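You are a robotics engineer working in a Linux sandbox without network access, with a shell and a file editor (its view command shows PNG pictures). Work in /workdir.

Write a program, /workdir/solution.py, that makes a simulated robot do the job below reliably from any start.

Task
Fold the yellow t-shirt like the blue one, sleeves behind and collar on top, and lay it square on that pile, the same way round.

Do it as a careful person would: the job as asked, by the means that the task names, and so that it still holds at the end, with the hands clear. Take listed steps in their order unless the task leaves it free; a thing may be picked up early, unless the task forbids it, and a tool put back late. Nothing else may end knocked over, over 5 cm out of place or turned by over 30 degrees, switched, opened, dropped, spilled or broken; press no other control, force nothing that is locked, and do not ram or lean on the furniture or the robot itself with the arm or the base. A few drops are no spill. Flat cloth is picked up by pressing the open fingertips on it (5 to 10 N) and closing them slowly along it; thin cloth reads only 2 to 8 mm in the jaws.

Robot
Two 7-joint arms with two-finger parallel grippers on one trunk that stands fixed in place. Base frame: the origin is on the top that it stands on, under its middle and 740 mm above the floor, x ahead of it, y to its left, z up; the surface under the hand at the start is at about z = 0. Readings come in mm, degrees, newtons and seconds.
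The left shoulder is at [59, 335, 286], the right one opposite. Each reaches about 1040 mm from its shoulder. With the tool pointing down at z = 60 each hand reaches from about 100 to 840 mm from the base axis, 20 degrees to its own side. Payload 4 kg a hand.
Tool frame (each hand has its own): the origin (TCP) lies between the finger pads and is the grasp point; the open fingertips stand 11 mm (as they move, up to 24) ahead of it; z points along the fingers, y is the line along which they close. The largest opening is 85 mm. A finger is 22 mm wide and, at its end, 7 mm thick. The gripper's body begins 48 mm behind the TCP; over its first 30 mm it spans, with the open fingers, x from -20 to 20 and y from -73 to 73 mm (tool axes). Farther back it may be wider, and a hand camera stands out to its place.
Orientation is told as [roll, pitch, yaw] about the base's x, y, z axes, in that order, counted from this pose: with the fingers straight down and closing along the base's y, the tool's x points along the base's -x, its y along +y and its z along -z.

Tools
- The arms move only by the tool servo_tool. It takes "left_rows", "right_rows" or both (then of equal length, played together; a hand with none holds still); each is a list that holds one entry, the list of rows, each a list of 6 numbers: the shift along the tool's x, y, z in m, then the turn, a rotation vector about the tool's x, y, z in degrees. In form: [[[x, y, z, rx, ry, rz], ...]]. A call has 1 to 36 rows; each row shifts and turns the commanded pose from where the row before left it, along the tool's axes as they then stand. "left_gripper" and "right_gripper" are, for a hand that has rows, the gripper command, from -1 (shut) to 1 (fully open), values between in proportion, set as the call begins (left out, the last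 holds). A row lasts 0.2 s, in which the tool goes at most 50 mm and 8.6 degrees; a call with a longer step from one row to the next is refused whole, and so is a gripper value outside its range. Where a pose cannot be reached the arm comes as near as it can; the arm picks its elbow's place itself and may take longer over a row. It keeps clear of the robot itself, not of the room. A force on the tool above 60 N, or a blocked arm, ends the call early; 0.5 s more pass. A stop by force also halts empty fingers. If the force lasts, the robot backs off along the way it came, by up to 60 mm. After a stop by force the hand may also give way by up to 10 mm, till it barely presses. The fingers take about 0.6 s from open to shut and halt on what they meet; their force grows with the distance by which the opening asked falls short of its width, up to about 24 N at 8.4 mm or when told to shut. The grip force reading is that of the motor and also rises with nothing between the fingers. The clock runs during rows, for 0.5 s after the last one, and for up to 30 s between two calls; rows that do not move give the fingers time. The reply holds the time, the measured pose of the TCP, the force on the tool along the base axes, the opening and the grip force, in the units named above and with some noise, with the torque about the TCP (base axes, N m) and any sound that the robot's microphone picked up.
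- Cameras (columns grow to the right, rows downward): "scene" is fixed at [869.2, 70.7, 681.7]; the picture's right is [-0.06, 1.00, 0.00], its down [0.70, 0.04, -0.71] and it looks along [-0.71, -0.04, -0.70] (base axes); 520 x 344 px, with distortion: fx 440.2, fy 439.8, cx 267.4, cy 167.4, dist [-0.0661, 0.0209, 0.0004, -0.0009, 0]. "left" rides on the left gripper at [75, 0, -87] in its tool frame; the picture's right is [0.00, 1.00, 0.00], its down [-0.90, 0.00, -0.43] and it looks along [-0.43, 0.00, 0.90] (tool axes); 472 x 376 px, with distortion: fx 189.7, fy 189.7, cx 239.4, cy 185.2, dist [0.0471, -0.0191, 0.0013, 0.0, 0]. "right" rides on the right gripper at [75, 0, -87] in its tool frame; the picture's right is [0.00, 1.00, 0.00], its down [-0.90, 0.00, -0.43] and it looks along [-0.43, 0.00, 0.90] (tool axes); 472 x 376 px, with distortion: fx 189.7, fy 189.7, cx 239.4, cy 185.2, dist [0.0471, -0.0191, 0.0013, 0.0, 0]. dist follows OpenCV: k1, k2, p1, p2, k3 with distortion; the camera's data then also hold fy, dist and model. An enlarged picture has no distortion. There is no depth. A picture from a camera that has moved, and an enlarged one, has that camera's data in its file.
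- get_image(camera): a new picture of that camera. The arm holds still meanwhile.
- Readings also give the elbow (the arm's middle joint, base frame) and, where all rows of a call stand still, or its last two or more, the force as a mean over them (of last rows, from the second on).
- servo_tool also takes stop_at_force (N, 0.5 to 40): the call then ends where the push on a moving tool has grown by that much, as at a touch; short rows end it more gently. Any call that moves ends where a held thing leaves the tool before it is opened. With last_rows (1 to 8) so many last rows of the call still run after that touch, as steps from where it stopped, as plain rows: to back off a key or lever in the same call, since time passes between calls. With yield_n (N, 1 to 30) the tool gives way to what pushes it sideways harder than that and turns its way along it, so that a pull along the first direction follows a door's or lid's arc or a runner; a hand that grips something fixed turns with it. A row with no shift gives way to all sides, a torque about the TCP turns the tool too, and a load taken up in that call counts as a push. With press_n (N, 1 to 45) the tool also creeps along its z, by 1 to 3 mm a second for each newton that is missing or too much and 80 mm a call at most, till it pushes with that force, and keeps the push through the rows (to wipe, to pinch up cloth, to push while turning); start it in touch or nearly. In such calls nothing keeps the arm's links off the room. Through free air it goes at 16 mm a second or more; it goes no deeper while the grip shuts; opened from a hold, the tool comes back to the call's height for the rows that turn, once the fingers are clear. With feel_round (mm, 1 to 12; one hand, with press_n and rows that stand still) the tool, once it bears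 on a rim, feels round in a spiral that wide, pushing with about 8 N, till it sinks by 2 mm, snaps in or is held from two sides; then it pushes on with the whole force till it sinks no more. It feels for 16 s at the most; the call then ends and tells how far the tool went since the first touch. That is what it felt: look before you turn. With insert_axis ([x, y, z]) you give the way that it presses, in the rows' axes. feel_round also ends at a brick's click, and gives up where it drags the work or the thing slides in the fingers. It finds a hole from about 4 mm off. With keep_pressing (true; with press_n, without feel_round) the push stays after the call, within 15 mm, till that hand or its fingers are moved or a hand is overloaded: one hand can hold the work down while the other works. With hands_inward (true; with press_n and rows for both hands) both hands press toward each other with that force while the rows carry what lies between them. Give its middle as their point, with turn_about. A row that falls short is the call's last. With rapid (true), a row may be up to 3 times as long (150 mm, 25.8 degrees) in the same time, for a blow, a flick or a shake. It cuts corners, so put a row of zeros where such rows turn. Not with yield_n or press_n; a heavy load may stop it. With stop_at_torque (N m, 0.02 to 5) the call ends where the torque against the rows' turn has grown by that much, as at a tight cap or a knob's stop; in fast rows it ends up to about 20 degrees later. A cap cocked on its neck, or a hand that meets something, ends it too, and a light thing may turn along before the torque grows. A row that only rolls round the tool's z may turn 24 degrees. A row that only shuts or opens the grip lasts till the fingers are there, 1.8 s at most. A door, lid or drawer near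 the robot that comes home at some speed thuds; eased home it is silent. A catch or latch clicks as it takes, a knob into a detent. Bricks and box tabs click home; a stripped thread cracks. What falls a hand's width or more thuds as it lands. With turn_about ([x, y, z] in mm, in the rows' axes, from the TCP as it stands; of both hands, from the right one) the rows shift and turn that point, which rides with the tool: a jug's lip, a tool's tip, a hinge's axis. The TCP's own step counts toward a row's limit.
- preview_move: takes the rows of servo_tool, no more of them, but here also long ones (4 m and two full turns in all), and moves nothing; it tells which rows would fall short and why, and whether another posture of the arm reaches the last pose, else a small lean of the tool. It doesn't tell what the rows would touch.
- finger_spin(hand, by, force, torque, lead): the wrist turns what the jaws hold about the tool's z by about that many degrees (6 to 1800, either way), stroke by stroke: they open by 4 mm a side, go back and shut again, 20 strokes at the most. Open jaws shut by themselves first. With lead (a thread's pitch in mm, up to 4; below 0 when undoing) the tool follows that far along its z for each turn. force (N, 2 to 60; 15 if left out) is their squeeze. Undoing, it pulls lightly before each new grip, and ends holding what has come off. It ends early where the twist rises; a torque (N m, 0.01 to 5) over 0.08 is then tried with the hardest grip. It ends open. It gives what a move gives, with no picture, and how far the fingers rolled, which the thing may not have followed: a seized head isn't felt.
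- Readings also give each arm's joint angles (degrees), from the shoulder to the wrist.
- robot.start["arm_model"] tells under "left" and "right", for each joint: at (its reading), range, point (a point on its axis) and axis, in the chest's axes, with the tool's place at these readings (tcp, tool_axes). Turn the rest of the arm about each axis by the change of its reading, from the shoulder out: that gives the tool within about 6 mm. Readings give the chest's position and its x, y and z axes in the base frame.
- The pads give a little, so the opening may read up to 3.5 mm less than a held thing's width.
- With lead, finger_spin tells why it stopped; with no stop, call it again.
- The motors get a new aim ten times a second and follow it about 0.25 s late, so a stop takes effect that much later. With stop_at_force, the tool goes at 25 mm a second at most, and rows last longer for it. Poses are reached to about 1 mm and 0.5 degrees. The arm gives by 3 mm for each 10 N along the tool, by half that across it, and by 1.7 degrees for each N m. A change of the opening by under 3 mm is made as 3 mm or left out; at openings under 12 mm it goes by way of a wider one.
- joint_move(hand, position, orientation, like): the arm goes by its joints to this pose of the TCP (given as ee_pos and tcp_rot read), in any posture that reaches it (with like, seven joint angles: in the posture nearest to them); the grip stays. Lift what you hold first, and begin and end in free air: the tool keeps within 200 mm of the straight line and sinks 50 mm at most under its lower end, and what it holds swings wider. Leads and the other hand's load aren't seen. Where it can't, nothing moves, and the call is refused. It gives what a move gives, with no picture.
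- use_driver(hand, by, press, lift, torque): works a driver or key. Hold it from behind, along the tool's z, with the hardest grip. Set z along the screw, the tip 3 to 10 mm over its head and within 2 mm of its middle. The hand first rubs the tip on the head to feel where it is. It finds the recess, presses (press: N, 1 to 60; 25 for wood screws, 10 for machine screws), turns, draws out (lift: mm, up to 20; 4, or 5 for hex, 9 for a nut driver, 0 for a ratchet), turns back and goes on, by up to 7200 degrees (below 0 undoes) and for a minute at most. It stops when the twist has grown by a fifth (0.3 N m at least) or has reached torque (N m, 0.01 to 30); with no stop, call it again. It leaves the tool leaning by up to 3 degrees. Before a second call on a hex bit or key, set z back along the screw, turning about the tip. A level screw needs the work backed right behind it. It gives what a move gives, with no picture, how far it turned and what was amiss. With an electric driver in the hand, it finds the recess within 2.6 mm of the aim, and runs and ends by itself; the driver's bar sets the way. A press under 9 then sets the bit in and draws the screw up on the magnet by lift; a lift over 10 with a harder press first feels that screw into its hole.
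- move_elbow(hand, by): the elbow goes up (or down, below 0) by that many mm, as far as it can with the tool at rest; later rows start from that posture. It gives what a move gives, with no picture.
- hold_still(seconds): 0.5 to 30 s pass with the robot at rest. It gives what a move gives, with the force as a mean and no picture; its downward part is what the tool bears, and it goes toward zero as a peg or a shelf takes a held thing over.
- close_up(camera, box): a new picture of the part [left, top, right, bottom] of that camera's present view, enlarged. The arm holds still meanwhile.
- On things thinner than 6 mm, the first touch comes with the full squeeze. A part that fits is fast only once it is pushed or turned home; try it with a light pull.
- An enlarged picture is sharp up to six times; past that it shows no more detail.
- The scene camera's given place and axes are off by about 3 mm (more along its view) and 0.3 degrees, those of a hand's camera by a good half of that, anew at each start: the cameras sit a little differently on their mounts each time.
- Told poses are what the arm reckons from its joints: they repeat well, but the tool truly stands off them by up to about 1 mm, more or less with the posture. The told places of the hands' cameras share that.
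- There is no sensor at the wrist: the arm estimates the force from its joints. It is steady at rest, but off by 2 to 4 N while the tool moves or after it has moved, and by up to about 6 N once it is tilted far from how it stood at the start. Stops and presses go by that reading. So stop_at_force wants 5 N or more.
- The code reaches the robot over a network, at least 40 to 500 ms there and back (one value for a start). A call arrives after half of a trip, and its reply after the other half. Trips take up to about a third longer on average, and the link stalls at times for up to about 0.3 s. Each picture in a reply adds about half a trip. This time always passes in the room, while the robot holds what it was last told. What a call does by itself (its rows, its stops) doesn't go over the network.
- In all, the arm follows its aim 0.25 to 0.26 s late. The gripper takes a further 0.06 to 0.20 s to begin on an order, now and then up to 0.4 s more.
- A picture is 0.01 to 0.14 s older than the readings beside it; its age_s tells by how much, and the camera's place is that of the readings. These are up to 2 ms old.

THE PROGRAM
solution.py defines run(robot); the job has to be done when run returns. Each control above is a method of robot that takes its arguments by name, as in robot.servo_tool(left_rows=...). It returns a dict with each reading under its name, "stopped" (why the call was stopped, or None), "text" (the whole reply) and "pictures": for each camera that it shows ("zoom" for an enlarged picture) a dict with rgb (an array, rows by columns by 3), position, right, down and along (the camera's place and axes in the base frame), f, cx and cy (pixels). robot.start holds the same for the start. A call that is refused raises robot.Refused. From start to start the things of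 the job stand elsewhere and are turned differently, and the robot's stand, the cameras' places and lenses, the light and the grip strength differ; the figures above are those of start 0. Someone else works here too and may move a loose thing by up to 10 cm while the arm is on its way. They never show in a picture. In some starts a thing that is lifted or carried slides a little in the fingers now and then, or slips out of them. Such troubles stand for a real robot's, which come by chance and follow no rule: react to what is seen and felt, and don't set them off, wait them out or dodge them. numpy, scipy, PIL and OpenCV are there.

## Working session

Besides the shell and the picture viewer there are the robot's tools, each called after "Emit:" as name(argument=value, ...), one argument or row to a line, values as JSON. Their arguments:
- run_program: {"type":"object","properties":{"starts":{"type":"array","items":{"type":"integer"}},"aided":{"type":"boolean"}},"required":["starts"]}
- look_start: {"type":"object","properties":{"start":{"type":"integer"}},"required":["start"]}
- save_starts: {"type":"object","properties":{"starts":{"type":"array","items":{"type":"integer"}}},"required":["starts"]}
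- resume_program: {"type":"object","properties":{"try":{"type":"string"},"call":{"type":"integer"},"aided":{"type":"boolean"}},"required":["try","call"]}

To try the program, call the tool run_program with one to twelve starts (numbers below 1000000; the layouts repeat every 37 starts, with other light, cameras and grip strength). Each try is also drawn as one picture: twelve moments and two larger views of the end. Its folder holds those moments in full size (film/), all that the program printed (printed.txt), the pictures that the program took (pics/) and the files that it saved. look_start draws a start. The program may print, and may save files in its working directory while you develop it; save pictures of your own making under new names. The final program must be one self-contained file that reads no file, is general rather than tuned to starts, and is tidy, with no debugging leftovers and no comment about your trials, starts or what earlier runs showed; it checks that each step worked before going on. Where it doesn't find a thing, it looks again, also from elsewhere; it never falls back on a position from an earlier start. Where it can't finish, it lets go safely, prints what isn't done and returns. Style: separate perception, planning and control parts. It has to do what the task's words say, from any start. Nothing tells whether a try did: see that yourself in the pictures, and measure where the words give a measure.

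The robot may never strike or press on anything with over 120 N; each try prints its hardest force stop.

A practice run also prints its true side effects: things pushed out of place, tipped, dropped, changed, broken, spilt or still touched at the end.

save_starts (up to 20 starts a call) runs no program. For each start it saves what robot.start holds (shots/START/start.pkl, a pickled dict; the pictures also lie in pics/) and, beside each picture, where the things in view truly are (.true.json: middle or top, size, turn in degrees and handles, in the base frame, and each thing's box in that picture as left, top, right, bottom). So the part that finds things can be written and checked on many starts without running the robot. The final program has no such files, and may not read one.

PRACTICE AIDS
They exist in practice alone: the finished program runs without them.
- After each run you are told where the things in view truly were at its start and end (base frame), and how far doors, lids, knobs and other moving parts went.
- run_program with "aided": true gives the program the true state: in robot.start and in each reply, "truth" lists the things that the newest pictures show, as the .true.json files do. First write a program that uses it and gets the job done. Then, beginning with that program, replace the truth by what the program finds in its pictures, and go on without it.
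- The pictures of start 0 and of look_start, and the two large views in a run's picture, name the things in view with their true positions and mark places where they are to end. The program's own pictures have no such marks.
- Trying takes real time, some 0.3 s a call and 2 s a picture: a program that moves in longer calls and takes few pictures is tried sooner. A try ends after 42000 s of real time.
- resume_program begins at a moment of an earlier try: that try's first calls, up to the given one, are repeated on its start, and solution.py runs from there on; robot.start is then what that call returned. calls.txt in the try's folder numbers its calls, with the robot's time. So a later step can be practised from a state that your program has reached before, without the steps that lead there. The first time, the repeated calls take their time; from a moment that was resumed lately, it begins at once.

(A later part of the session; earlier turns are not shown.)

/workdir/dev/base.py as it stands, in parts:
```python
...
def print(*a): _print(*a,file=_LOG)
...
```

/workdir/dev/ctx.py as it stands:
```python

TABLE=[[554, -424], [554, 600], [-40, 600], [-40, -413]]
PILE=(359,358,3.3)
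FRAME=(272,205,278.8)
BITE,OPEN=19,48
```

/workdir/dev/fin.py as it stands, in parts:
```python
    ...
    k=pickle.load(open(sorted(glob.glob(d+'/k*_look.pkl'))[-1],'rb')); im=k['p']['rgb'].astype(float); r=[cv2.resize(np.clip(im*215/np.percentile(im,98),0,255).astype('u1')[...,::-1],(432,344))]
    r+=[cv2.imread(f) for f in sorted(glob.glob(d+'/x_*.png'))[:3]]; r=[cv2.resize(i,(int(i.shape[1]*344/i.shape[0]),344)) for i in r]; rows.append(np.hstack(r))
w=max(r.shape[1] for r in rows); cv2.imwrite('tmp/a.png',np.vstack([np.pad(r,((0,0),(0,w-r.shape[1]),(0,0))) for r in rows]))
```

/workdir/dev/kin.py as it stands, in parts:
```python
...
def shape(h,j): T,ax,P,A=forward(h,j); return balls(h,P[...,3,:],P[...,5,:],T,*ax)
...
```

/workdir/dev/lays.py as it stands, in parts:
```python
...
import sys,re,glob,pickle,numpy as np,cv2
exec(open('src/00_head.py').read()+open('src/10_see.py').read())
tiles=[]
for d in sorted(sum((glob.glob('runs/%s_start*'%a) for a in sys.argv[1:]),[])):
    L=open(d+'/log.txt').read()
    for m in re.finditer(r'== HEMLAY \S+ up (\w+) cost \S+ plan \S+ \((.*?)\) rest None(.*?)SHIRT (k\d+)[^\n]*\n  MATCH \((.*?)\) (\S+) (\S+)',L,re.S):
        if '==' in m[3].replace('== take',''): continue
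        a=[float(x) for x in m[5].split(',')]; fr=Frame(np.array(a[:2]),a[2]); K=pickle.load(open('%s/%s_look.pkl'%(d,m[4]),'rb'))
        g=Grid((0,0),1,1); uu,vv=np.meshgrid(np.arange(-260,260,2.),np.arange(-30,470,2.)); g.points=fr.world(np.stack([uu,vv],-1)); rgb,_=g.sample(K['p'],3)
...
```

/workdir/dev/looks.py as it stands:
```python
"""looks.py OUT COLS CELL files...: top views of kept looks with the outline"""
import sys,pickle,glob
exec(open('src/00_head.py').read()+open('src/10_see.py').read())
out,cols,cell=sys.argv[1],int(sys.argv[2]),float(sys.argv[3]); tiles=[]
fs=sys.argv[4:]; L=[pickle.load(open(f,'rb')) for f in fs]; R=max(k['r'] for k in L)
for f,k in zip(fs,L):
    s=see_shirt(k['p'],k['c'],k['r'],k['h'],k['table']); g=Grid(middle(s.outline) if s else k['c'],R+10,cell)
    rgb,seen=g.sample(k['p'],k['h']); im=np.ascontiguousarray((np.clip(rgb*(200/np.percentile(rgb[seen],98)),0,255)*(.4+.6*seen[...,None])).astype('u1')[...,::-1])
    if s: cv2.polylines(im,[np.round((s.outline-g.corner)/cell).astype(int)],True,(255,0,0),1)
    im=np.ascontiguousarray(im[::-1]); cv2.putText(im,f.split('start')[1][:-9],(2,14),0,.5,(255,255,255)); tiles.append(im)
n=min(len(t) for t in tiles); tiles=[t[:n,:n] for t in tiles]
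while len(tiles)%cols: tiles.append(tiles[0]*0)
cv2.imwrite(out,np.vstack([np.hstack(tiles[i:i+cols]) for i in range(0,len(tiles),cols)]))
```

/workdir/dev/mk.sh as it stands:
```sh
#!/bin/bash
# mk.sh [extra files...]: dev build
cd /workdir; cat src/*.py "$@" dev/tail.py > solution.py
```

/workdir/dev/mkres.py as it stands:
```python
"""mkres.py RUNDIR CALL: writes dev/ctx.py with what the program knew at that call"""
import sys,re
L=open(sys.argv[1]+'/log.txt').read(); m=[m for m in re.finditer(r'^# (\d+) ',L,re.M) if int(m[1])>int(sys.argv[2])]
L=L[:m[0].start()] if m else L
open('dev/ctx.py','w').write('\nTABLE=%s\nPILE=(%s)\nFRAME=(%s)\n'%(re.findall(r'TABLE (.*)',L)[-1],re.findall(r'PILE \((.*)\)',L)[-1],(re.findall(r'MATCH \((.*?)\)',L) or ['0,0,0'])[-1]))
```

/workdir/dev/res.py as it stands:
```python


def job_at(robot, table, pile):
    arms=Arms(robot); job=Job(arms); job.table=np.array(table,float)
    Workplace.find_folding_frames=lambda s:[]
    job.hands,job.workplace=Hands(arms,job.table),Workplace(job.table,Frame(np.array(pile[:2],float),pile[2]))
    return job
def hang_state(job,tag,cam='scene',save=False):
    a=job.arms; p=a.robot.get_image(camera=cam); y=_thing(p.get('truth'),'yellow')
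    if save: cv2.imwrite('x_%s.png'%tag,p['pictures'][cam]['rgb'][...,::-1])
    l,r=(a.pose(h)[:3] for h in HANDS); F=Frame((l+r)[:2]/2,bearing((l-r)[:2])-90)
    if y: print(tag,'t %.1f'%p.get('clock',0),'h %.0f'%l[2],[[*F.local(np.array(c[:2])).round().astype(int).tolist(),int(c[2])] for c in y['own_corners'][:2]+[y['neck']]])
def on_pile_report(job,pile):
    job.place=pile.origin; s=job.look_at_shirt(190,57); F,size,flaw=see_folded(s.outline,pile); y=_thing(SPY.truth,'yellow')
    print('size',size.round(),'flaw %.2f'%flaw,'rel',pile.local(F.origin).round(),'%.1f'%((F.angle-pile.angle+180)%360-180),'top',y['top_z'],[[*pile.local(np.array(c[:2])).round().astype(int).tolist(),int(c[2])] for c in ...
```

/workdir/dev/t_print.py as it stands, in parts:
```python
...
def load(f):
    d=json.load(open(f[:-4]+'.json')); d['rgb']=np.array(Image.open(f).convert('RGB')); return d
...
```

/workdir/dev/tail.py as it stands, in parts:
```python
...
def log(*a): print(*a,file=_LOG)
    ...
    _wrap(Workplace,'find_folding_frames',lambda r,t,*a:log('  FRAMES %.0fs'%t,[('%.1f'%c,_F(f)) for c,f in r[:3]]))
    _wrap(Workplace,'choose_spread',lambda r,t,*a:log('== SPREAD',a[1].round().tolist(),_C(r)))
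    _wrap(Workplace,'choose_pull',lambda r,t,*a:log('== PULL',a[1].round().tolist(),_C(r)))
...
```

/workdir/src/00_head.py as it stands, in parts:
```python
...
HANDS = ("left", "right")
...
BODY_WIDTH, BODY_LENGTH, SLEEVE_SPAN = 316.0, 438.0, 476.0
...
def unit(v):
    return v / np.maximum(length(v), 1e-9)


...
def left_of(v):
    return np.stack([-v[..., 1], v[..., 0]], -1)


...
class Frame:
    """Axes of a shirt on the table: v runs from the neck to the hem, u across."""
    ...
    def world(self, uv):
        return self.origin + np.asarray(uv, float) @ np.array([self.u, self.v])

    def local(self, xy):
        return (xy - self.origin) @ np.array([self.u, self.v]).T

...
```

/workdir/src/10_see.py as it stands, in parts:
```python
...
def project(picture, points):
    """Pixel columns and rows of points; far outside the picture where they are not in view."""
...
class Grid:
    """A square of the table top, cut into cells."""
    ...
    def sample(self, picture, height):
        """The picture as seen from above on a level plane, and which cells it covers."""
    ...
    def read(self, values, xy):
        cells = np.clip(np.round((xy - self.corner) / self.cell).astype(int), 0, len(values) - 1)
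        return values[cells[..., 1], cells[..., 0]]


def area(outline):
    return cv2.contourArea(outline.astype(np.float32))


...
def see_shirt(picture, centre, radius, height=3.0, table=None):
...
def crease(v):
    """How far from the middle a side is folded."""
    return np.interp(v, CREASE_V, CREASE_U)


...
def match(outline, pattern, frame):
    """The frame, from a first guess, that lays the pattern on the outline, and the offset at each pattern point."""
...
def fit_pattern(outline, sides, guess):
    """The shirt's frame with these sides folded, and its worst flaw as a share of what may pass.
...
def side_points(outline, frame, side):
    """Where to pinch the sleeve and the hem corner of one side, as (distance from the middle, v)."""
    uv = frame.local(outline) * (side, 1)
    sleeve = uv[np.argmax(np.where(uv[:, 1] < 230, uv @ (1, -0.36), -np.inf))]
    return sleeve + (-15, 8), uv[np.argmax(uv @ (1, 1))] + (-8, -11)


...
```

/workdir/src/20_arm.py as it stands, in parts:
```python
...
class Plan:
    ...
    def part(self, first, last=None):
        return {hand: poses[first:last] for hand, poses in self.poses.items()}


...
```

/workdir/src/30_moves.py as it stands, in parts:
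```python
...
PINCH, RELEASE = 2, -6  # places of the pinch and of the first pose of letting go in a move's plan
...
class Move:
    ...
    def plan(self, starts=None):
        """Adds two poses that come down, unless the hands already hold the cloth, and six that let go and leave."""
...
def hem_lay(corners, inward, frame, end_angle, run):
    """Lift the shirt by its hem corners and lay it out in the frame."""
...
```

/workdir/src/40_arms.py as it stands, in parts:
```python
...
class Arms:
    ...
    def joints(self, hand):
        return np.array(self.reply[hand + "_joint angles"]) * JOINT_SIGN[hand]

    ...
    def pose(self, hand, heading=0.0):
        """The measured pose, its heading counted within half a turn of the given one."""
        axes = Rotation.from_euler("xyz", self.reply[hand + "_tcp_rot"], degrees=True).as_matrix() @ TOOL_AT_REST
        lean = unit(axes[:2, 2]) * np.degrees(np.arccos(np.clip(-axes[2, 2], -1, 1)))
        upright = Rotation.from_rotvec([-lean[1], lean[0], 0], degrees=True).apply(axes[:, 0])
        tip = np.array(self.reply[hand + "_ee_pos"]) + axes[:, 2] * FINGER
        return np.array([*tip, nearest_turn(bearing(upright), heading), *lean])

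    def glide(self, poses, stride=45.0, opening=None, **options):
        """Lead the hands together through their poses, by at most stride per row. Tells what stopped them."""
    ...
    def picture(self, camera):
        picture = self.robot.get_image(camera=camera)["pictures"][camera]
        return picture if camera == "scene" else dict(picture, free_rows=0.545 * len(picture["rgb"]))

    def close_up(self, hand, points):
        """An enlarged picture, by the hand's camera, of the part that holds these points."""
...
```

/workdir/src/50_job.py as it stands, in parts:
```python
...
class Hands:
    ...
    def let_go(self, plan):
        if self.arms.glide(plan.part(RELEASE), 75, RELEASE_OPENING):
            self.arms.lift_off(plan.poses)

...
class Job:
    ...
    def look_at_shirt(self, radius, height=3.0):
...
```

View /workdir/tmp/a.png

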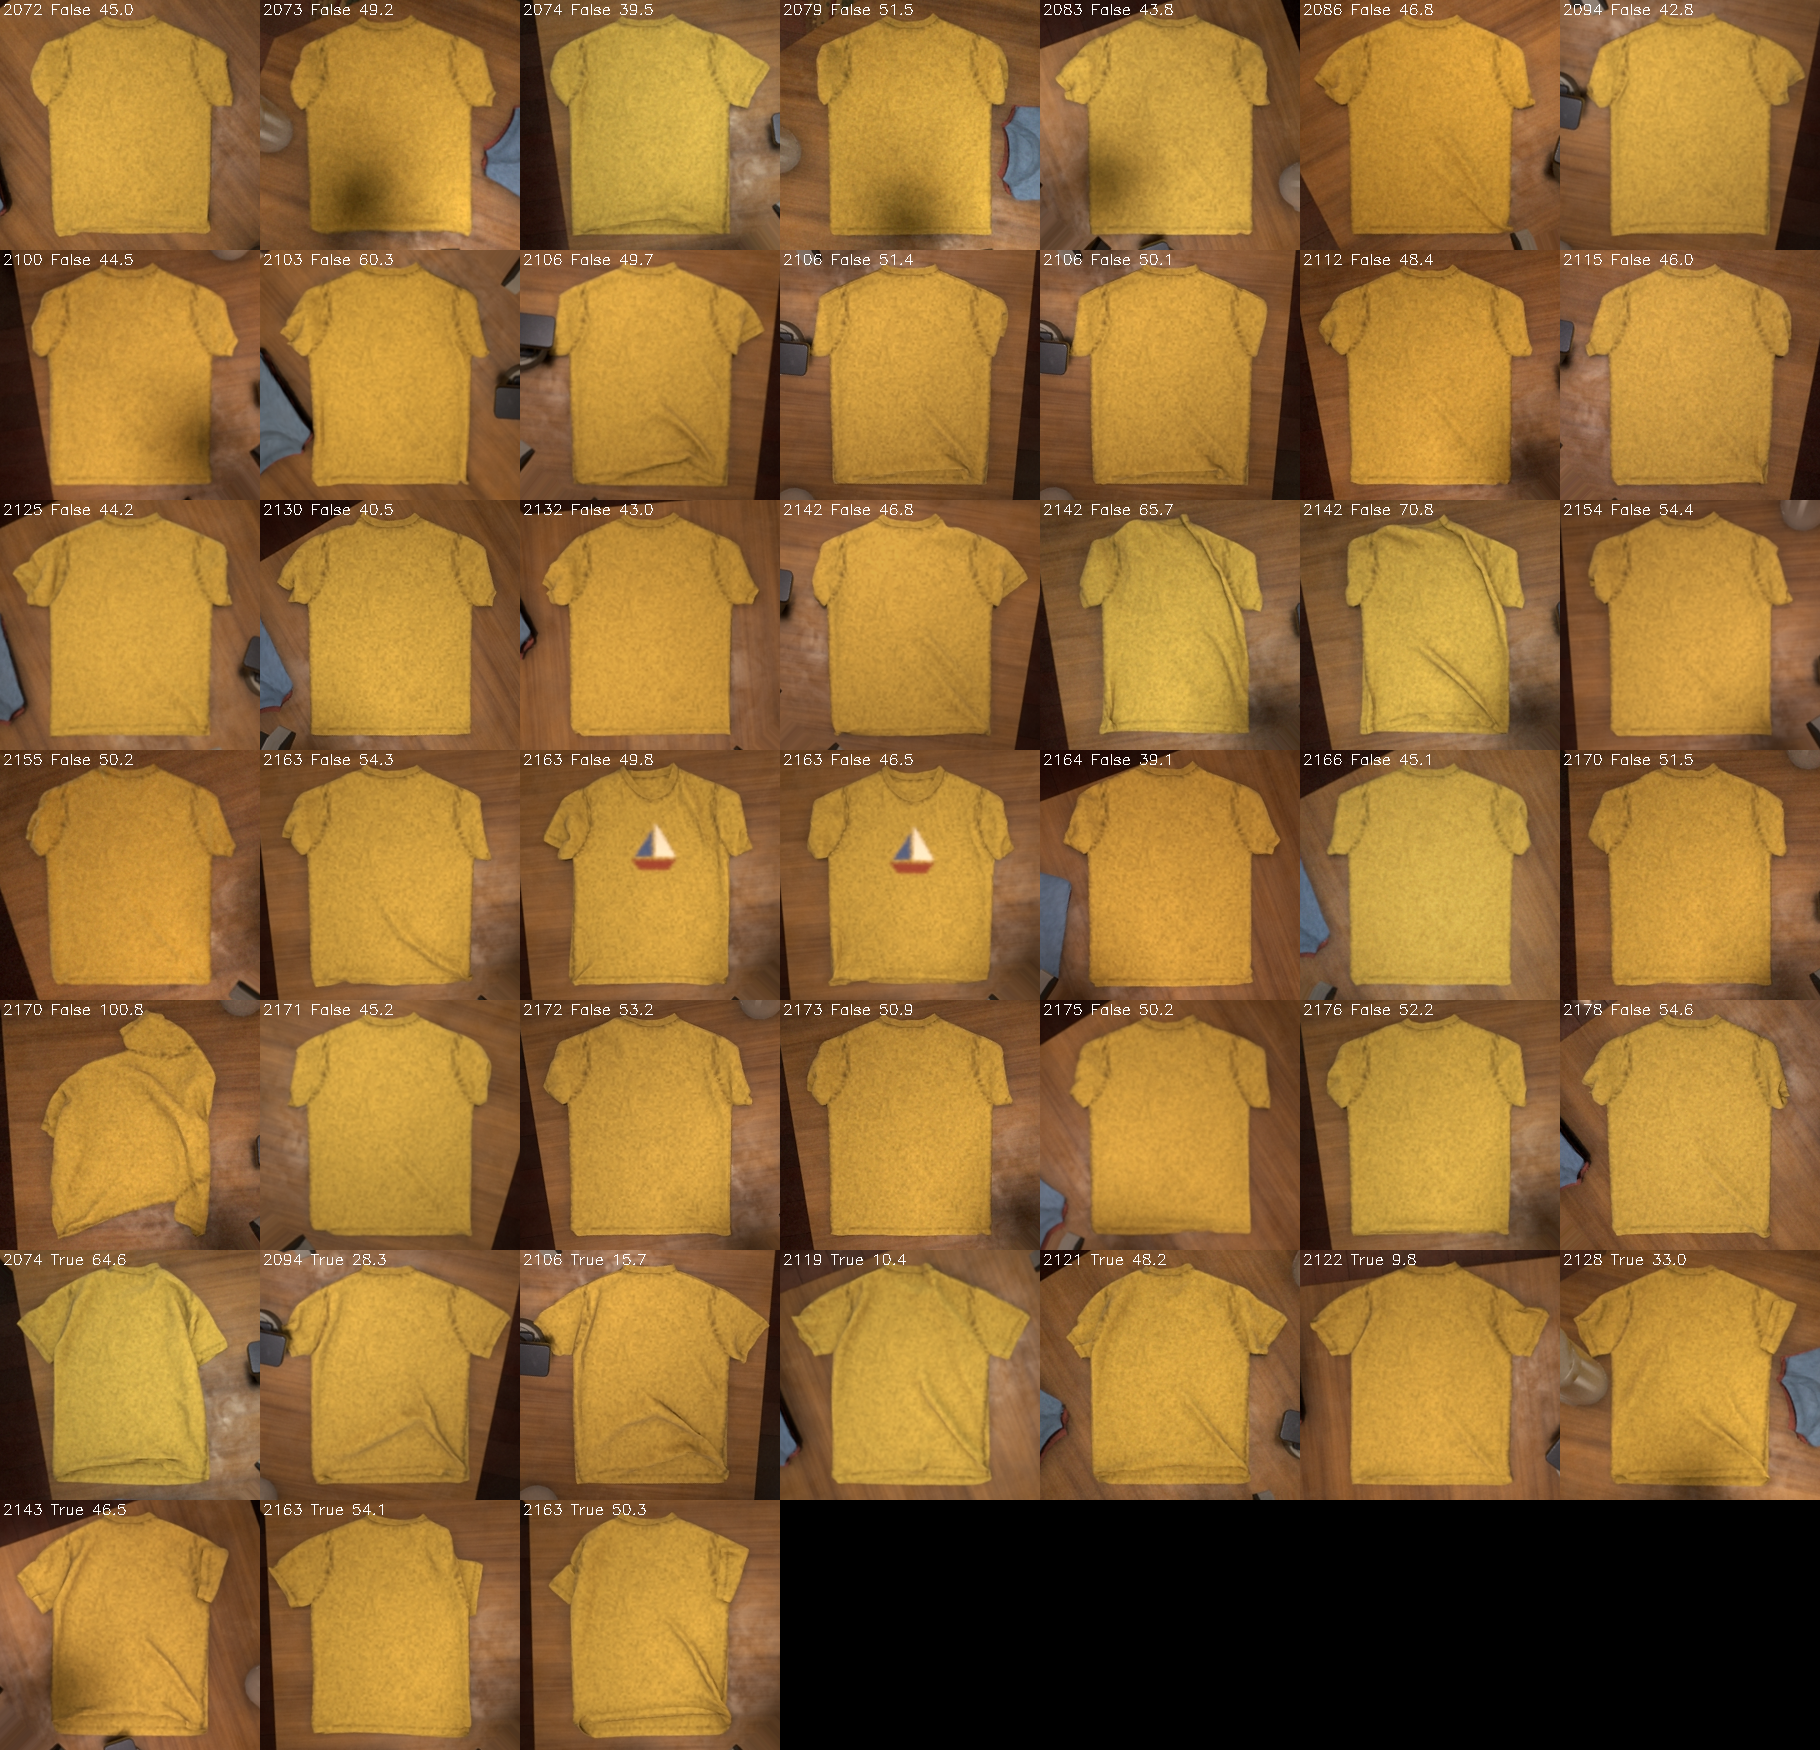

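```bash
cd /workdir && cat > dev/creases.py <<'E'
"""creases.py RUNS: pinch points and the strip's half widths measured from the neck's middle"""
import sys,re,glob,pickle,numpy as np,cv2
exec(open('src/00_head.py').read()+open('src/10_see.py').read())
tiles=[]; VS=(40,80,120,170,220,320,420); rows=[]
for d in sorted(sum((glob.glob('runs/%s_start*'%a) for a in sys.argv[1:]),[])):
    L=open(d+'/log.txt').read().splitlines(); pin=[]; looks=[]
    for l in L:
        m=re.match(r'  SHIRT (k\d+)',l)
        if m: k=m[1]
        m=re.match(r'  MATCH \(([^)]*)\)',l)
        if m: a=[float(x) for x in m[1].split(',')]; fr=Frame(np.array(a[:2]),a[2])
        if l.startswith('  SIDE'): last=eval(l[7:]); lk=(k,fr); kind='s'
        if l.startswith('== SPREAD') or l.startswith('== HEM'): kind=''; pin=[]; looks=[]
        if l.startswith('== take') and kind=='s':
            if not looks or looks[-1][0]!=lk[0]: pin.append(last); looks.append(lk)
        if l.startswith('  STRIP'): looks.append((k,fr)); break
    else: continue
    pin=pin[-2:]; looks=looks[-3:]
    O=[]; ims=[]
    for k,fr in looks:
        K=pickle.load(open('%s/%s_look.pkl'%(d,k),'rb')); O.append(fr.local(see_shirt(K['p'],K['c'],K['r'],K['h'],K['table']).outline))
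        g=Grid((0,0),1,1); uu,vv=np.meshgrid(np.arange(-120,120,1.),np.arange(-10,230,1.)); g.points=fr.world(np.stack([uu,vv],-1)); rgb,_=g.sample(K['p'],6)
    im=np.ascontiguousarray(np.clip(rgb*215/np.percentile(rgb,98),0,255).astype('u1')[...,::-1]); cv2.putText(im,d[-4:],(2,14),0,.5,(255,255,255)); tiles.append(im)
    def edge(o,s,v): return (o[abs(o[:,1]-v)<4,0]*s).max()
    o=O[1]; p=np.polyfit([220,260,300,340,380,420],[edge(o,-1,v) for v in (220,260,300,340,380,420)],1)
    o0=O[0]; w0=np.mean([edge(o0,1,v)+edge(o0,-1,v) for v in (220,300,400)])
    c1=np.array([edge(o,1,v)+np.polyval(p,v)-w0/2 for v in VS]); W=np.array([edge(O[2],1,v)+edge(O[2],-1,v) for v in VS])
    print(d[-4:],'w0 %.0f'%w0,np.array(pin[0],int).ravel(),c1.round().astype(int),np.array(pin[1],int).ravel(),(W-c1).round().astype(int),'W',W.round().astype(int)); rows.append(W)
print('mean',np.mean(rows,0).round(),'sd',np.std(rows,0).round(1),'plan',2*crease(np.array(VS)).round())
n=min(len(tiles),8)
while len(tiles)%n: tiles.append(tiles[0]*0)
cv2.imwrite('tmp/a.png',np.vstack([np.hstack(tiles[i:i+n]) for i in range(0,len(tiles),n)]))
E
python3 dev/creases.py 026 028
```

```text
2112 w0 324 [170  80 147 423] [94 95 94 89 87 80 72] [213 138 148 420] [89 90 88 88 89 86 82] W [184 184 182 177 176 167 154]
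2115 w0 322 [186 109 144 422] [90 91 90 87 86 84 81] [178 119 141 424] [74 75 73 73 74 73 69] W [164 166 162 160 160 157 150]
2119 w0 314 [224 112 152 419] [95 97 98 98 97 91 80] [227 116 144 421] [88 85 85 84 83 81 74] W [183 182 183 182 181 171 153]
2121 w0 314 [218 116 149 420] [84 90 88 86 86 79 72] [191 140 134 416] [ 99 103  99 100 100  94  80] W [183 192 187 186 186 173 151]
2122 w0 320 [221 104 152 423] [85 85 83 82 81 74 68] [219 119 143 422] [94 95 94 92 91 93 86] W [179 180 176 173 172 167 154]
2124 w0 322 [188  81 151 429] [81 81 80 78 77 78 78] [222 113 147 414] [93 95 93 91 89 86 76] W [174 176 172 168 166 164 155]
2125 w0 239 [224 121 148 427] [125 127 125 124 125 122 109] [222 119 147 426] [52 56 54 53 50 48 41] W [177 183 179 177 176 170 149]
2128 w0 314 [196  88 147 421] [99 95 91 87 84 73 72] [221 119 135 423] [86 88 87 86 85 88 78] W [185 183 178 173 169 162 150]
2130 w0 323 [176  81 150 424] [80 80 78 77 78 77 74] [210 131 146 423] [95 94 92 91 90 87 83] W [175 174 170 168 168 164 157]
2132 w0 319 [201 156 150 425] [85 84 82 78 78 78 75] [198 138 147 417] [94 94 92 93 92 88 86] W [180 178 174 172 169 166 161]
2142 w0 323 [218 129 150 427] [109 111 108 106 104  95  80] [174  78 145 429] [63 67 70 73 79 81 82] W [172 178 178 179 183 177 163]
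2143 w0 312 [179  78 142 423] [100 102  97  91  90  79  70] [223 121 136 421] [81 91 91 92 89 87 70] W [181 193 188 183 179 166 140]
2154 w0 321 [160  75 151 428] [90 91 86 82 77 63 62] [175  87 135 425] [ 80  82  84  87  91 105  89] W [170 173 170 169 169 169 151]
2155 w0 323 [191 160 148 424] [90 88 85 81 79 71 64] [194 141 133 425] [94 98 96 97 97 97 97] W [185 186 181 177 176 168 160]
2163 w0 324 [162  75 152 417] [92 92 90 87 85 80 72] [204 142 139 427] [76 79 80 82 84 88 86] W [168 171 170 169 169 168 158]
2164 w0 323 [204 158 155 421] [82 85 84 83 85 85 81] [196 148 152 418] [94 94 90 88 86 81 75] W [176 179 174 171 172 166 156]
2166 w0 325 [178  93 151 427] [81 80 78 76 75 76 75] [162  72 140 423] [90 89 88 87 88 84 77] W [171 169 166 163 164 160 152]
2170 w0 320 [167  83 151 427] [84 87 86 83 82 82 74] [186 135 147 420] [88 86 82 82 83 82 73] W [171 173 168 165 165 163 147]
2171 w0 325 [186 106 153 428] [94 95 92 89 90 85 77] [171  80 148 413] [83 85 86 85 85 82 73] W [177 179 178 174 175 167 150]
2172 w0 322 [160  74 151 427] [84 85 85 83 82 78 69] [187 119 141 423] [89 89 87 88 87 86 83] W [172 174 172 171 169 163 152]
2173 w0 324 [167  74 149 427] [82 83 82 79 78 71 60] [186 124 141 424] [93 93 93 94 95 96 90] W [175 176 175 173 173 167 150]
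2175 w0 317 [175  81 150 424] [85 84 82 78 77 75 70] [156  75 139 420] [90 89 89 88 87 86 83] W [175 173 171 166 164 161 153]
2176 w0 321 [166  73 144 428] [83 83 85 82 81 81 77] [188 124 146 421] [91 90 89 88 86 84 81] W [173 173 174 170 167 165 158]
2178 w0 323 [155  69 150 429] [ 91  94 108  93  92  76  70] [208 141 135 431] [79 81 83 81 82 86 78] W [169 175 191 174 174 162 148]
mean [176. 178. 176. 173. 172. 166. 153.] sd [5.6 6.6 6.9 6.2 6.2 4.3 4.9] plan [186. 184. 180. 176. 172. 164. 156.]
```

View /workdir/tmp/a.png

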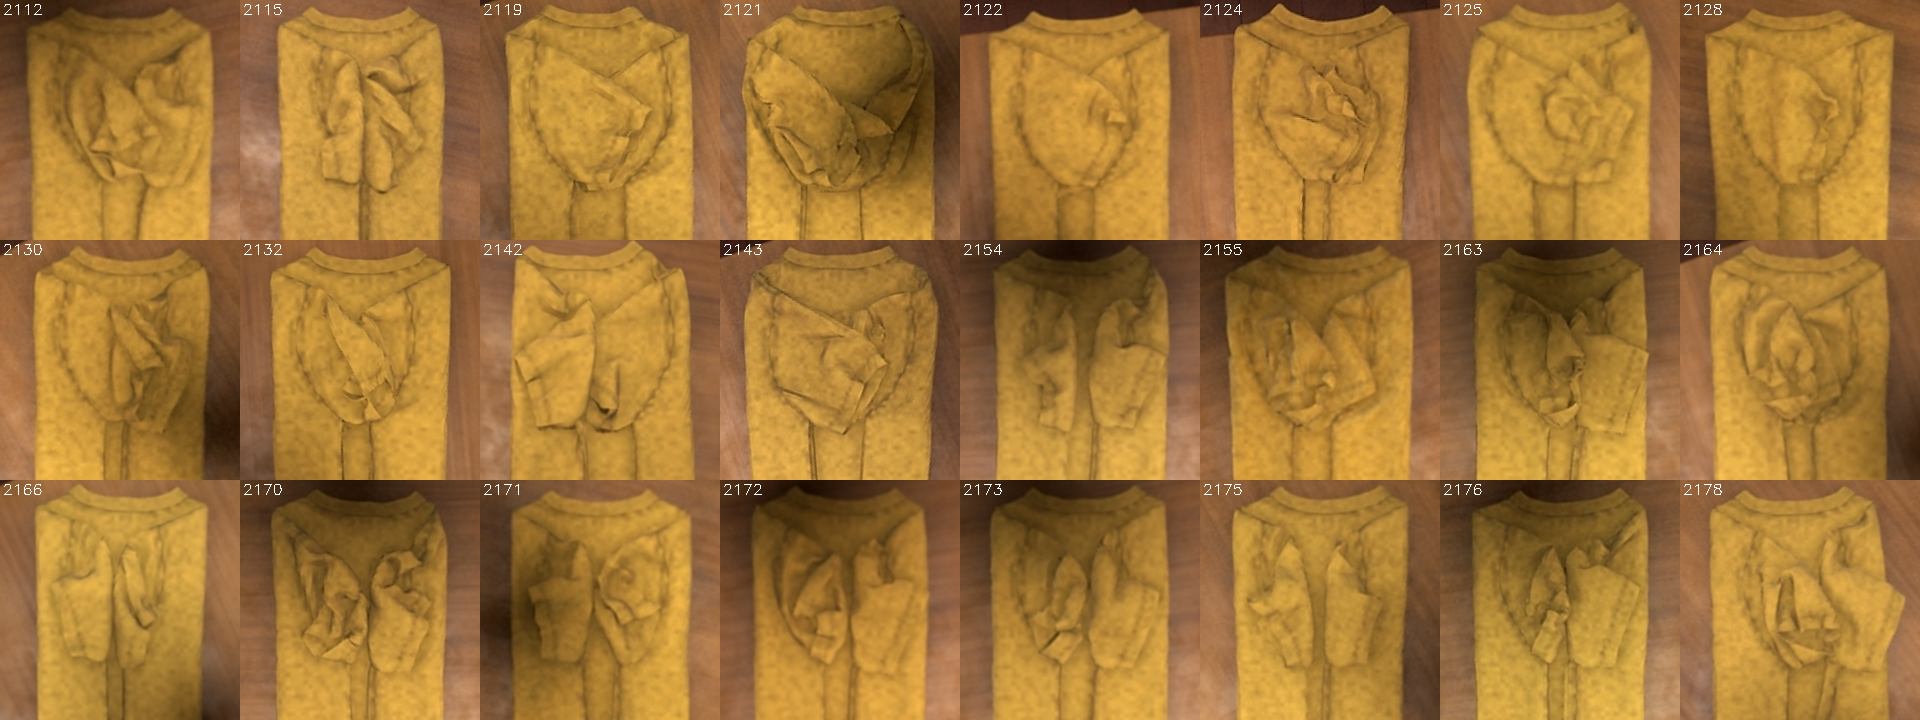

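```bash
cd /workdir && python3 dev/looks.py tmp/b.png 6 2.1 runs/028_start*/k02_look.pkl runs/026_start*/k02_look.pkl 2>&1 | tail -3; grep -h -m1 -A0 'SPREAD' runs/028_start*/log.txt | cut -c1-110;  grep -h -m1 'HEMLAY' runs/028_start*/log.txt
```

```text
== SPREAD [[236.0, -60.0], [416.0, -175.0]] cost 0.1 plan 0.8 (282,-173,90.0)
--
== SPREAD [[375.0, 75.0], [530.0, -72.0]] cost 0.0 plan 0.3 (342,-113,90.0)
--
== SPREAD [[278.0, 38.0], [477.0, -39.0]] cost 0.0 plan 0.3 (342,-113,90.0)
--
== SPREAD [[312.0, -3.0], [468.0, -151.0]] cost 0.2 plan 0.8 (330,-245,90.0)
--
== SPREAD [[316.0, -141.0], [486.0, -270.0]] cost 0.2 plan 0.8 (378,-257,90.0)
--
== SPREAD [[313.0, 52.0], [441.0, -118.0]] cost 0.2 plan 0.9 (282,-161,90.0)
--
== SPREAD [[235.0, 150.0], [403.0, 22.0]] cost 0.1 plan 0.5 (330,-101,90.0)
--
== SPREAD [[189.0, 8.0], [387.0, -71.0]] cost 0.1 plan 0.7 (282,-173,90.0)
--
== SPREAD [[335.0, 6.0], [466.0, -164.0]] cost 0.1 plan 0.7 (330,-161,90.0)
--
== SPREAD [[370.0, 52.0], [535.0, -82.0]] cost 0.0 plan 0.2 (366,-185,90.0)
--
== SPREAD [[337.0, 78.0], [491.0, -69.0]] cost 0.0 plan 0.3 (330,-173,90.0)
--
== SPREAD [[289.0, 89.0], [332.0, -120.0]] cost 1.0 plan 2.0 (271,173,275.0)
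== HEMLAY 0s up False cost 4.2 plan 1.5 (275,-326,85.0) rest None
== HEMLAY 0s up False cost 1.4 plan 1.3 (303,-277,70.0) rest None
== HEMLAY 0s up False cost 0.9 plan 1.2 (371,-242,85.0) rest None
== HEMLAY 0s up False cost 3.9 plan 1.9 (559,-147,160.0) rest None
== HEMLAY 0s up False cost 1.9 plan 1.0 (567,-193,150.0) rest None
== HEMLAY 0s up False cost 4.8 plan 2.1 (275,-290,85.0) rest None
== HEMLAY 0s up False cost 3.4 plan 0.4 (285,247,285.0) rest None
== HEMLAY 0s up False cost 2.9 plan 1.2 (268,-311,80.0) rest None
== HEMLAY 0s up False cost 2.3 plan 1.3 (316,-287,80.0) rest None
== HEMLAY 0s up False cost 2.9 plan 1.2 (545,-245,145.0) rest None
== HEMLAY 0s up False cost 1.0 plan 1.2 (316,-275,80.0) rest None
== HEMLAY 0s up False cost 3.5 plan 2.2 (356,-179,100.0) rest None
```

View /workdir/tmp/b.png

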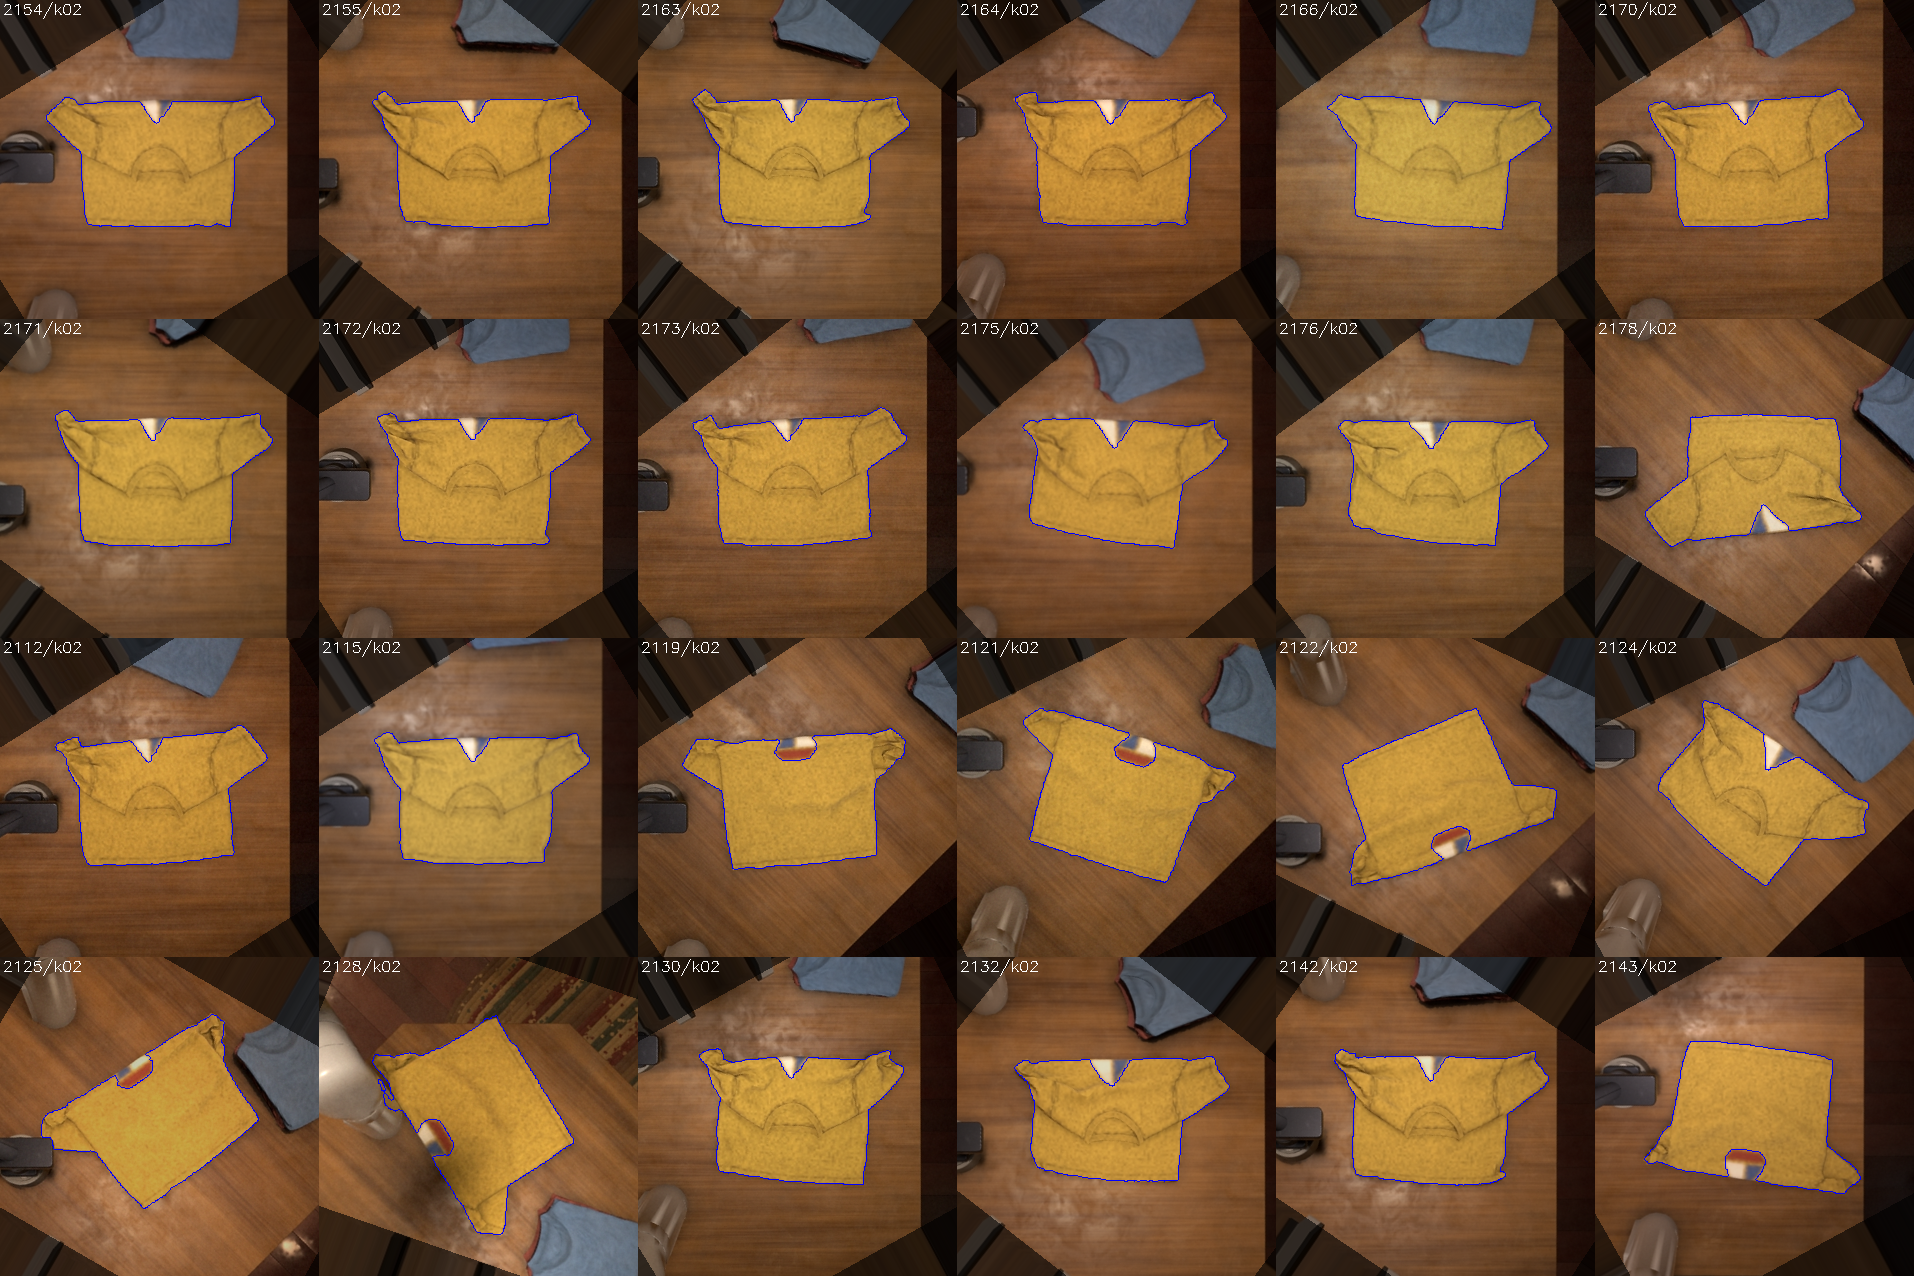

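```bash
cd /workdir && sed -n 1,62p runs/028_start2173/log.txt | cut -c1-150; cat dev/ed.py
```

```text
# 1 joint 7s t 9.9  l[302, 170, 562] F[3.5, 0.0, -0.6] w85.2 g0
# 2 joint 7s t 19.5  r[302, -170, 562] F[1.4, -0.9, 0.2] w85.2 g0
# 3 pic left None None
# 4 pic right None None
# 5 pic scene None None
# 6 joint 2s t 23.3  l[366, 380, 400] F[1.7, -0.7, 0.1] w85.2 g0
# 7 joint 3s t 27.8  r[380, -520, 324] F[1.0, 0.0, 0.5] w85.2 g0
# 8 pic left None None
  PILE (433,389,8.8)
  TABLE [[598, 565], [-40, 588], [-40, -466], [598, -466]]
  FRAMES 64s [('1.9', '(316,-287,80.0)'), ('2.1', '(323,-254,85.0)'), ('2.5', '(316,-215,80.0)')]
# 10 joint 12s t 46.3  l[380, 520, 324] F[2.0, 0.5, -0.4] w85.2 g0
# 11 joint 3s t 50.0  r[339, -115, 382] F[0.5, -0.9, -1.1] w85.2 g0
# 12 pic right None None
  SHIRT k01 (30551, True, 234, 0)
  HEM None
== SPREAD [[335.0, 6.0], [466.0, -164.0]] cost 0.1 plan 0.7 (330,-161,90.0)
== take cost 0.7 {'left': [335, 5, 0, -52, 0, -1], 'right': [466, -164, 0, -52, 0, 1]}
# 14 joint 4s t 55.2  l[335, 6, 194] F[1.4, -0.2, 0.2] w85.2 g0
  REFUSED joint_move right it found no way there; nothing moved
# 15 joint 3s t 59.5  l[380, 520, 324] F[0.5, -0.3, -0.5] w85.2 g0
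# 16 joint 2s t 62.5  r[380, -520, 324] F[0.6, 0.1, -0.9] w85.2 g0
# 17 joint 3s t 66.7  l[334, 5, 194] F[2.3, 1.7, 0.7] w85.2 g0
# 18 joint 4s t 72.7  r[466, -165, 194] F[1.1, 0.0, 0.1] w85.2 g0
# 19 pic left None None
# 20 pic right None None
# 21 servo 6s t 74.5  l[335, 6, 54] F[0.1, 0.4, 1.3] w34.4 g0 r[465, -164, 55] F[-0.3, -1.1, -0.2] w34.4 g0
# 22 servo 17s t 75.4  l[335, 5, 28] F[-0.8, 1.9, 9.2] w35.2 g2 r[466, -164, 25] F[0.3, -2.0, 3.0] w34.8 g0
# 23 servo 120s t 78.0  l[336, 4, 28] F[-0.4, 0.7, 7.7] w6.0 g22 r[467, -164, 27] F[0.8, -0.1, 4.2] w3.6 g28
# 24 servo 140s t 82.3  l[190, -166, 404] F[1.3, 0.9, -1.0] w5.2 g21 r[470, -168, 404] F[0.1, -0.7, -0.3] w3.6 g28
# 25 servo 153s t 87.2 STOP stopped in row 3 (left hand): the force on the tool changed  l[114, -166, 343] F[4.8, 0.7, -1.0] w5.2 g21 r[546, -168, 343
# 26 servo 90s t 90.1  l[119, 116, 33] F[3.5, 0.1, 0.7] w5.2 g20 r[541, 118, 32] F[-1.2, -1.1, -1.1] w3.6 g28
# 27 servo 38s t 92.8  l[119, 117, 202] F[1.3, 0.5, 0.2] w28.4 g0 r[540, 119, 201] F[1.6, -0.4, 0.1] w27.6 g0
# 28 joint 4s t 97.3  l[178, 179, 556] F[1.2, 0.4, -0.4] w28.4 g0
# 29 joint 4s t 102.7  r[380, -520, 324] F[0.8, -0.5, -1.6] w27.6 g0
# 30 pic left None None
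  SHIRT k02 (89361, True, 0, 0)
  HEM [[168.0, -124.0], [479.0, -114.0]]
== HEMLAY 0s up False cost 2.3 plan 1.3 (316,-287,80.0) rest None
== take cost 1.3 {'left': [167, -120, 3, 2, -18, -1], 'right': [473, -110, 0, 182, 0, 0]}
# 32 joint 3s t 107.1  l[182, -120, 192] F[0.1, 1.5, 0.4] w28.4 g0
# 33 joint 5s t 113.9  r[472, -110, 194] F[0.4, -0.7, 1.3] w27.6 g0
# 34 pic left None None
# 35 pic right None None
# 36 servo 1s t 115.4  l[175, -119, 56] F[-0.3, 3.4, -0.1] w34.4 g0 r[473, -110, 53] F[0.5, -0.5, -0.6] w34.4 g0
# 37 servo 8s t 116.3  l[175, -120, 27] F[0.8, 2.1, 1.8] w34.4 g0 r[474, -109, 25] F[0.1, -0.8, 2.4] w34.8 g0
# 38 servo 43s t 118.3  l[175, -120, 28] F[1.0, 2.4, 3.8] w2.8 g28 r[474, -107, 26] F[0.5, -0.1, 3.9] w2.0 g28
# 39 servo 164s t 126.7  l[519, 28, 114] F[2.0, -0.2, -1.0] w2.8 g27 r[229, 77, 115] F[0.0, -0.1, -0.8] w1.6 g27
# 40 servo 15s t 127.7  l[534, 97, 33] F[1.2, -0.7, -1.3] w2.8 g28 r[242, 148, 33] F[0.4, -1.3, -0.1] w1.6 g28
# 41 servo 20s t 129.7  l[534, 131, 200] F[2.2, 0.7, -1.6] w27.6 g0 r[247, 180, 203] F[0.5, -0.6, -1.9] w27.6 g0
# 42 joint 5s t 136.9  r[380, -520, 324] F[0.6, -1.0, -1.2] w27.6 g0
# 43 joint 5s t 143.7  l[380, 520, 324] F[0.2, 0.8, 0.1] w27.6 g0
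# 44 joint 3s t 148.1  l[225, 90, 569] F[1.8, 0.3, -0.6] w27.6 g0
# 45 pic left None None
  SHIRT k03 (142835, True, 0, 0)
  MATCH (329,-294,80.5) 7.2 50.9 [238. 102.]
  flaw 0.80
  SIDE [[190.0, 125.0], [150.0, 425.0]]
  SIDE [[167.0, 73.0], [149.0, 427.0]]
  MATCH (329,-294,80.6) 7.0 50.5 [238. 102.]
  flaw 0.79
  SIDE [[167.0, 74.0], [149.0, 427.0]]
def sub(f,*pairs):
    f='/workdir/'+f; s=open(f).read()
    for a,b in zip(pairs[::2],pairs[1::2]):
        assert s.count(a)==1,(f,a,s.count(a)); s=s.replace(a,b)
    open(f,'w').write(s)
def between(f,a,b,new):
    f='/workdir/'+f; s=open(f).read(); i=s.index(a); j=s.index(b,i) if b else len(s); open(f,'w').write(s[:i]+new+s[j:])
```

```bash
cd /workdir && cat > dev/x3.py <<'E'

def held_plan(job,move,order):
    a=job.arms
    return move.plan({h:(a.aim[h],a.joints(h)) for h in order})
def snap(job,tag):
    a=job.arms; l,r=(a.pose(h)[:3] for h in HANDS); c=(l+r)/2
    whole=a.robot.start['pictures'].get('scene') or globals().get('SCENE') or a.picture('scene'); globals()['SCENE']=whole
    x,y=project(whole,np.array([c[0],c[1],90.])); x=int(np.clip(x,130,390)); y=int(np.clip(y,86,258))
    p=a.robot.close_up(camera='scene',box=[x-130,y-86,x+130,y+86]); cv2.imwrite('x_%s.png'%tag,p['pictures']['zoom']['rgb'][...,::-1])
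def flat_report(job,frame):
    job.place=frame.world((0,200)); s=job.look_at_shirt(325); F,flaw=fit_pattern(s.outline,(),frame)
    print('flaw %.2f'%flaw,[np.round(side_points(s.outline,F,k)[0]).tolist() for k in (1,-1)],'rel',frame.local(F.origin).round(),'area',int(area(s.outline)))
    return s,F
HEM=np.array([[168.0, -124.0], [479.0, -114.0]]); INW=unit(left_of(HEM[1]-HEM[0])); FR=Frame(np.array([316.,-287]),80.)
E
cat > dev/x4.py <<'E'
def run(robot):
    job=job_at(robot,TABLE,PILE); a=job.arms
    m=hem_lay(HEM,INW,FR,260.,BODY_LENGTH); p=held_plan(job,m,HANDS); print(p.cost)
    m2=hem_lay(HEM,INW,FR,-100.,BODY_LENGTH); p2=held_plan(job,m2,HANDS); print(p2.cost)
    if p2.cost<p.cost: m,p=m2,p2
    for i in range(1,8):
        a.glide(p.part(i,i+1),55); snap(job,'%d'%i)
    for k in (0.2,0.4,0.6):
        a.glide({h:[q[7]*(1-k)+q[8]*k] for h,q in p.poses.items()},55); snap(job,'8%d'%(k*10))
    a.glide(p.part(8,RELEASE),55); job.hands.let_go(p); flat_report(job,FR)
E
python3 dev/mkres.py runs/028_start2173 38; dev/mk.sh dev/res.py dev/ctx.py dev/x3.py dev/x4.py; cat dev/ctx.py
```

```text
TABLE=[[598, 565], [-40, 588], [-40, -466], [598, -466]]
PILE=(433,389,8.8)
FRAME=(0,0,0)
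```

Emit:
resume_program(
  try="028_start2173",
  call=38,
  aided=true,
)

```text
start 2173: the program ran to its end; ended at 165 s after 28 calls; force stops 0; side effects: none; picture: runs/029_start2173/film.png
truly, at the start (base frame, mm): yellow t-shirt middle [394.0, -89.0, 31.0], its own corners (two of the hem, then the upper outer ends) [[426.0, -84.0, 2.0], [398.0, -72.0, 1.0], [339.0, 2.0, 1.0], [399.0, -194.0, 2.0]], the middle of its top edge [348.0, -115.0, 2.0], 21% lying open; folded blue t-shirt middle [431.0, 388.0, 31.0], turned 98.0 degrees
truly, at the end (base frame, mm): yellow t-shirt middle [362.0, -77.0, 4.0], its own corners (two of the hem, then the upper outer ends) [[238.0, 169.0, 6.0], [544.0, 114.0, 9.0], [575.0, -211.0, 4.0], [209.0, -163.0, 1.0]], the middle of its top edge [329.0, -275.0, 2.0], 96% lying open
231.76791771139887
1.0829314968056505
flaw 0.76 [[173.0, 78.0], [224.0, 120.0]] rel [-17.   4.] area 144690
```

```bash
cd /workdir && ls runs/029_start2173 && cat dev/mont.py; cat > dev/xm.py <<'E'
"""xm.py RUNDIR COLS WIDTH: montage of the x_*.png of a run"""
import sys,glob,cv2,numpy as np
fs=sorted(glob.glob(sys.argv[1]+'/x_*.png')); n=int(sys.argv[2]); w=int(sys.argv[3]); T=[]
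for f in fs:
    im=cv2.imread(f); im=cv2.resize(im,(w,int(w*im.shape[0]/im.shape[1]))); cv2.putText(im,f.split('x_')[-1][:-4],(2,14),0,.5,(255,255,255)); T.append(im)
while len(T)%n: T.append(T[0]*0)
cv2.imwrite('tmp/a.png',np.vstack([np.hstack(T[i:i+n]) for i in range(0,len(T),n)]))
E
python3 dev/xm.py runs/029_start2173 4 420
```

```text
calls.txt
film
film.png
k01_look.pkl
log.txt
pics
printed.txt
solution.py
x_1.png
x_2.png
x_3.png
x_4.png
x_5.png
x_6.png
x_7.png
x_82.png
x_84.png
x_86.png
import sys,glob
from PIL import Image, ImageDraw
def mont(files,out,cols=3,scale=1.0):
    ims=[Image.open(f).convert('RGB') for f in files]
    w=int(max(i.width for i in ims)*scale); h=int(max(i.height for i in ims)*scale)
    rows=(len(ims)+cols-1)//cols
    W=Image.new('RGB',(w*cols,h*rows))
    for k,(i,f) in enumerate(zip(ims,files)):
        i=i.resize((int(i.width*scale),int(i.height*scale)),Image.LANCZOS)
        d=ImageDraw.Draw(i); p=f.split('/'); lab=(p[1] if len(p)>2 else '')+' '+p[-1][:-4]
        d.rectangle([0,0,6*len(lab)+4,12],fill=(0,0,0)); d.text((2,0),lab,fill=(255,255,255))
        W.paste(i,(w*(k%cols),h*(k//cols)))
    W.save(out,quality=88)
if __name__=='__main__':
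    mont(sys.argv[4:],sys.argv[1],int(sys.argv[2]),float(sys.argv[3]))
```

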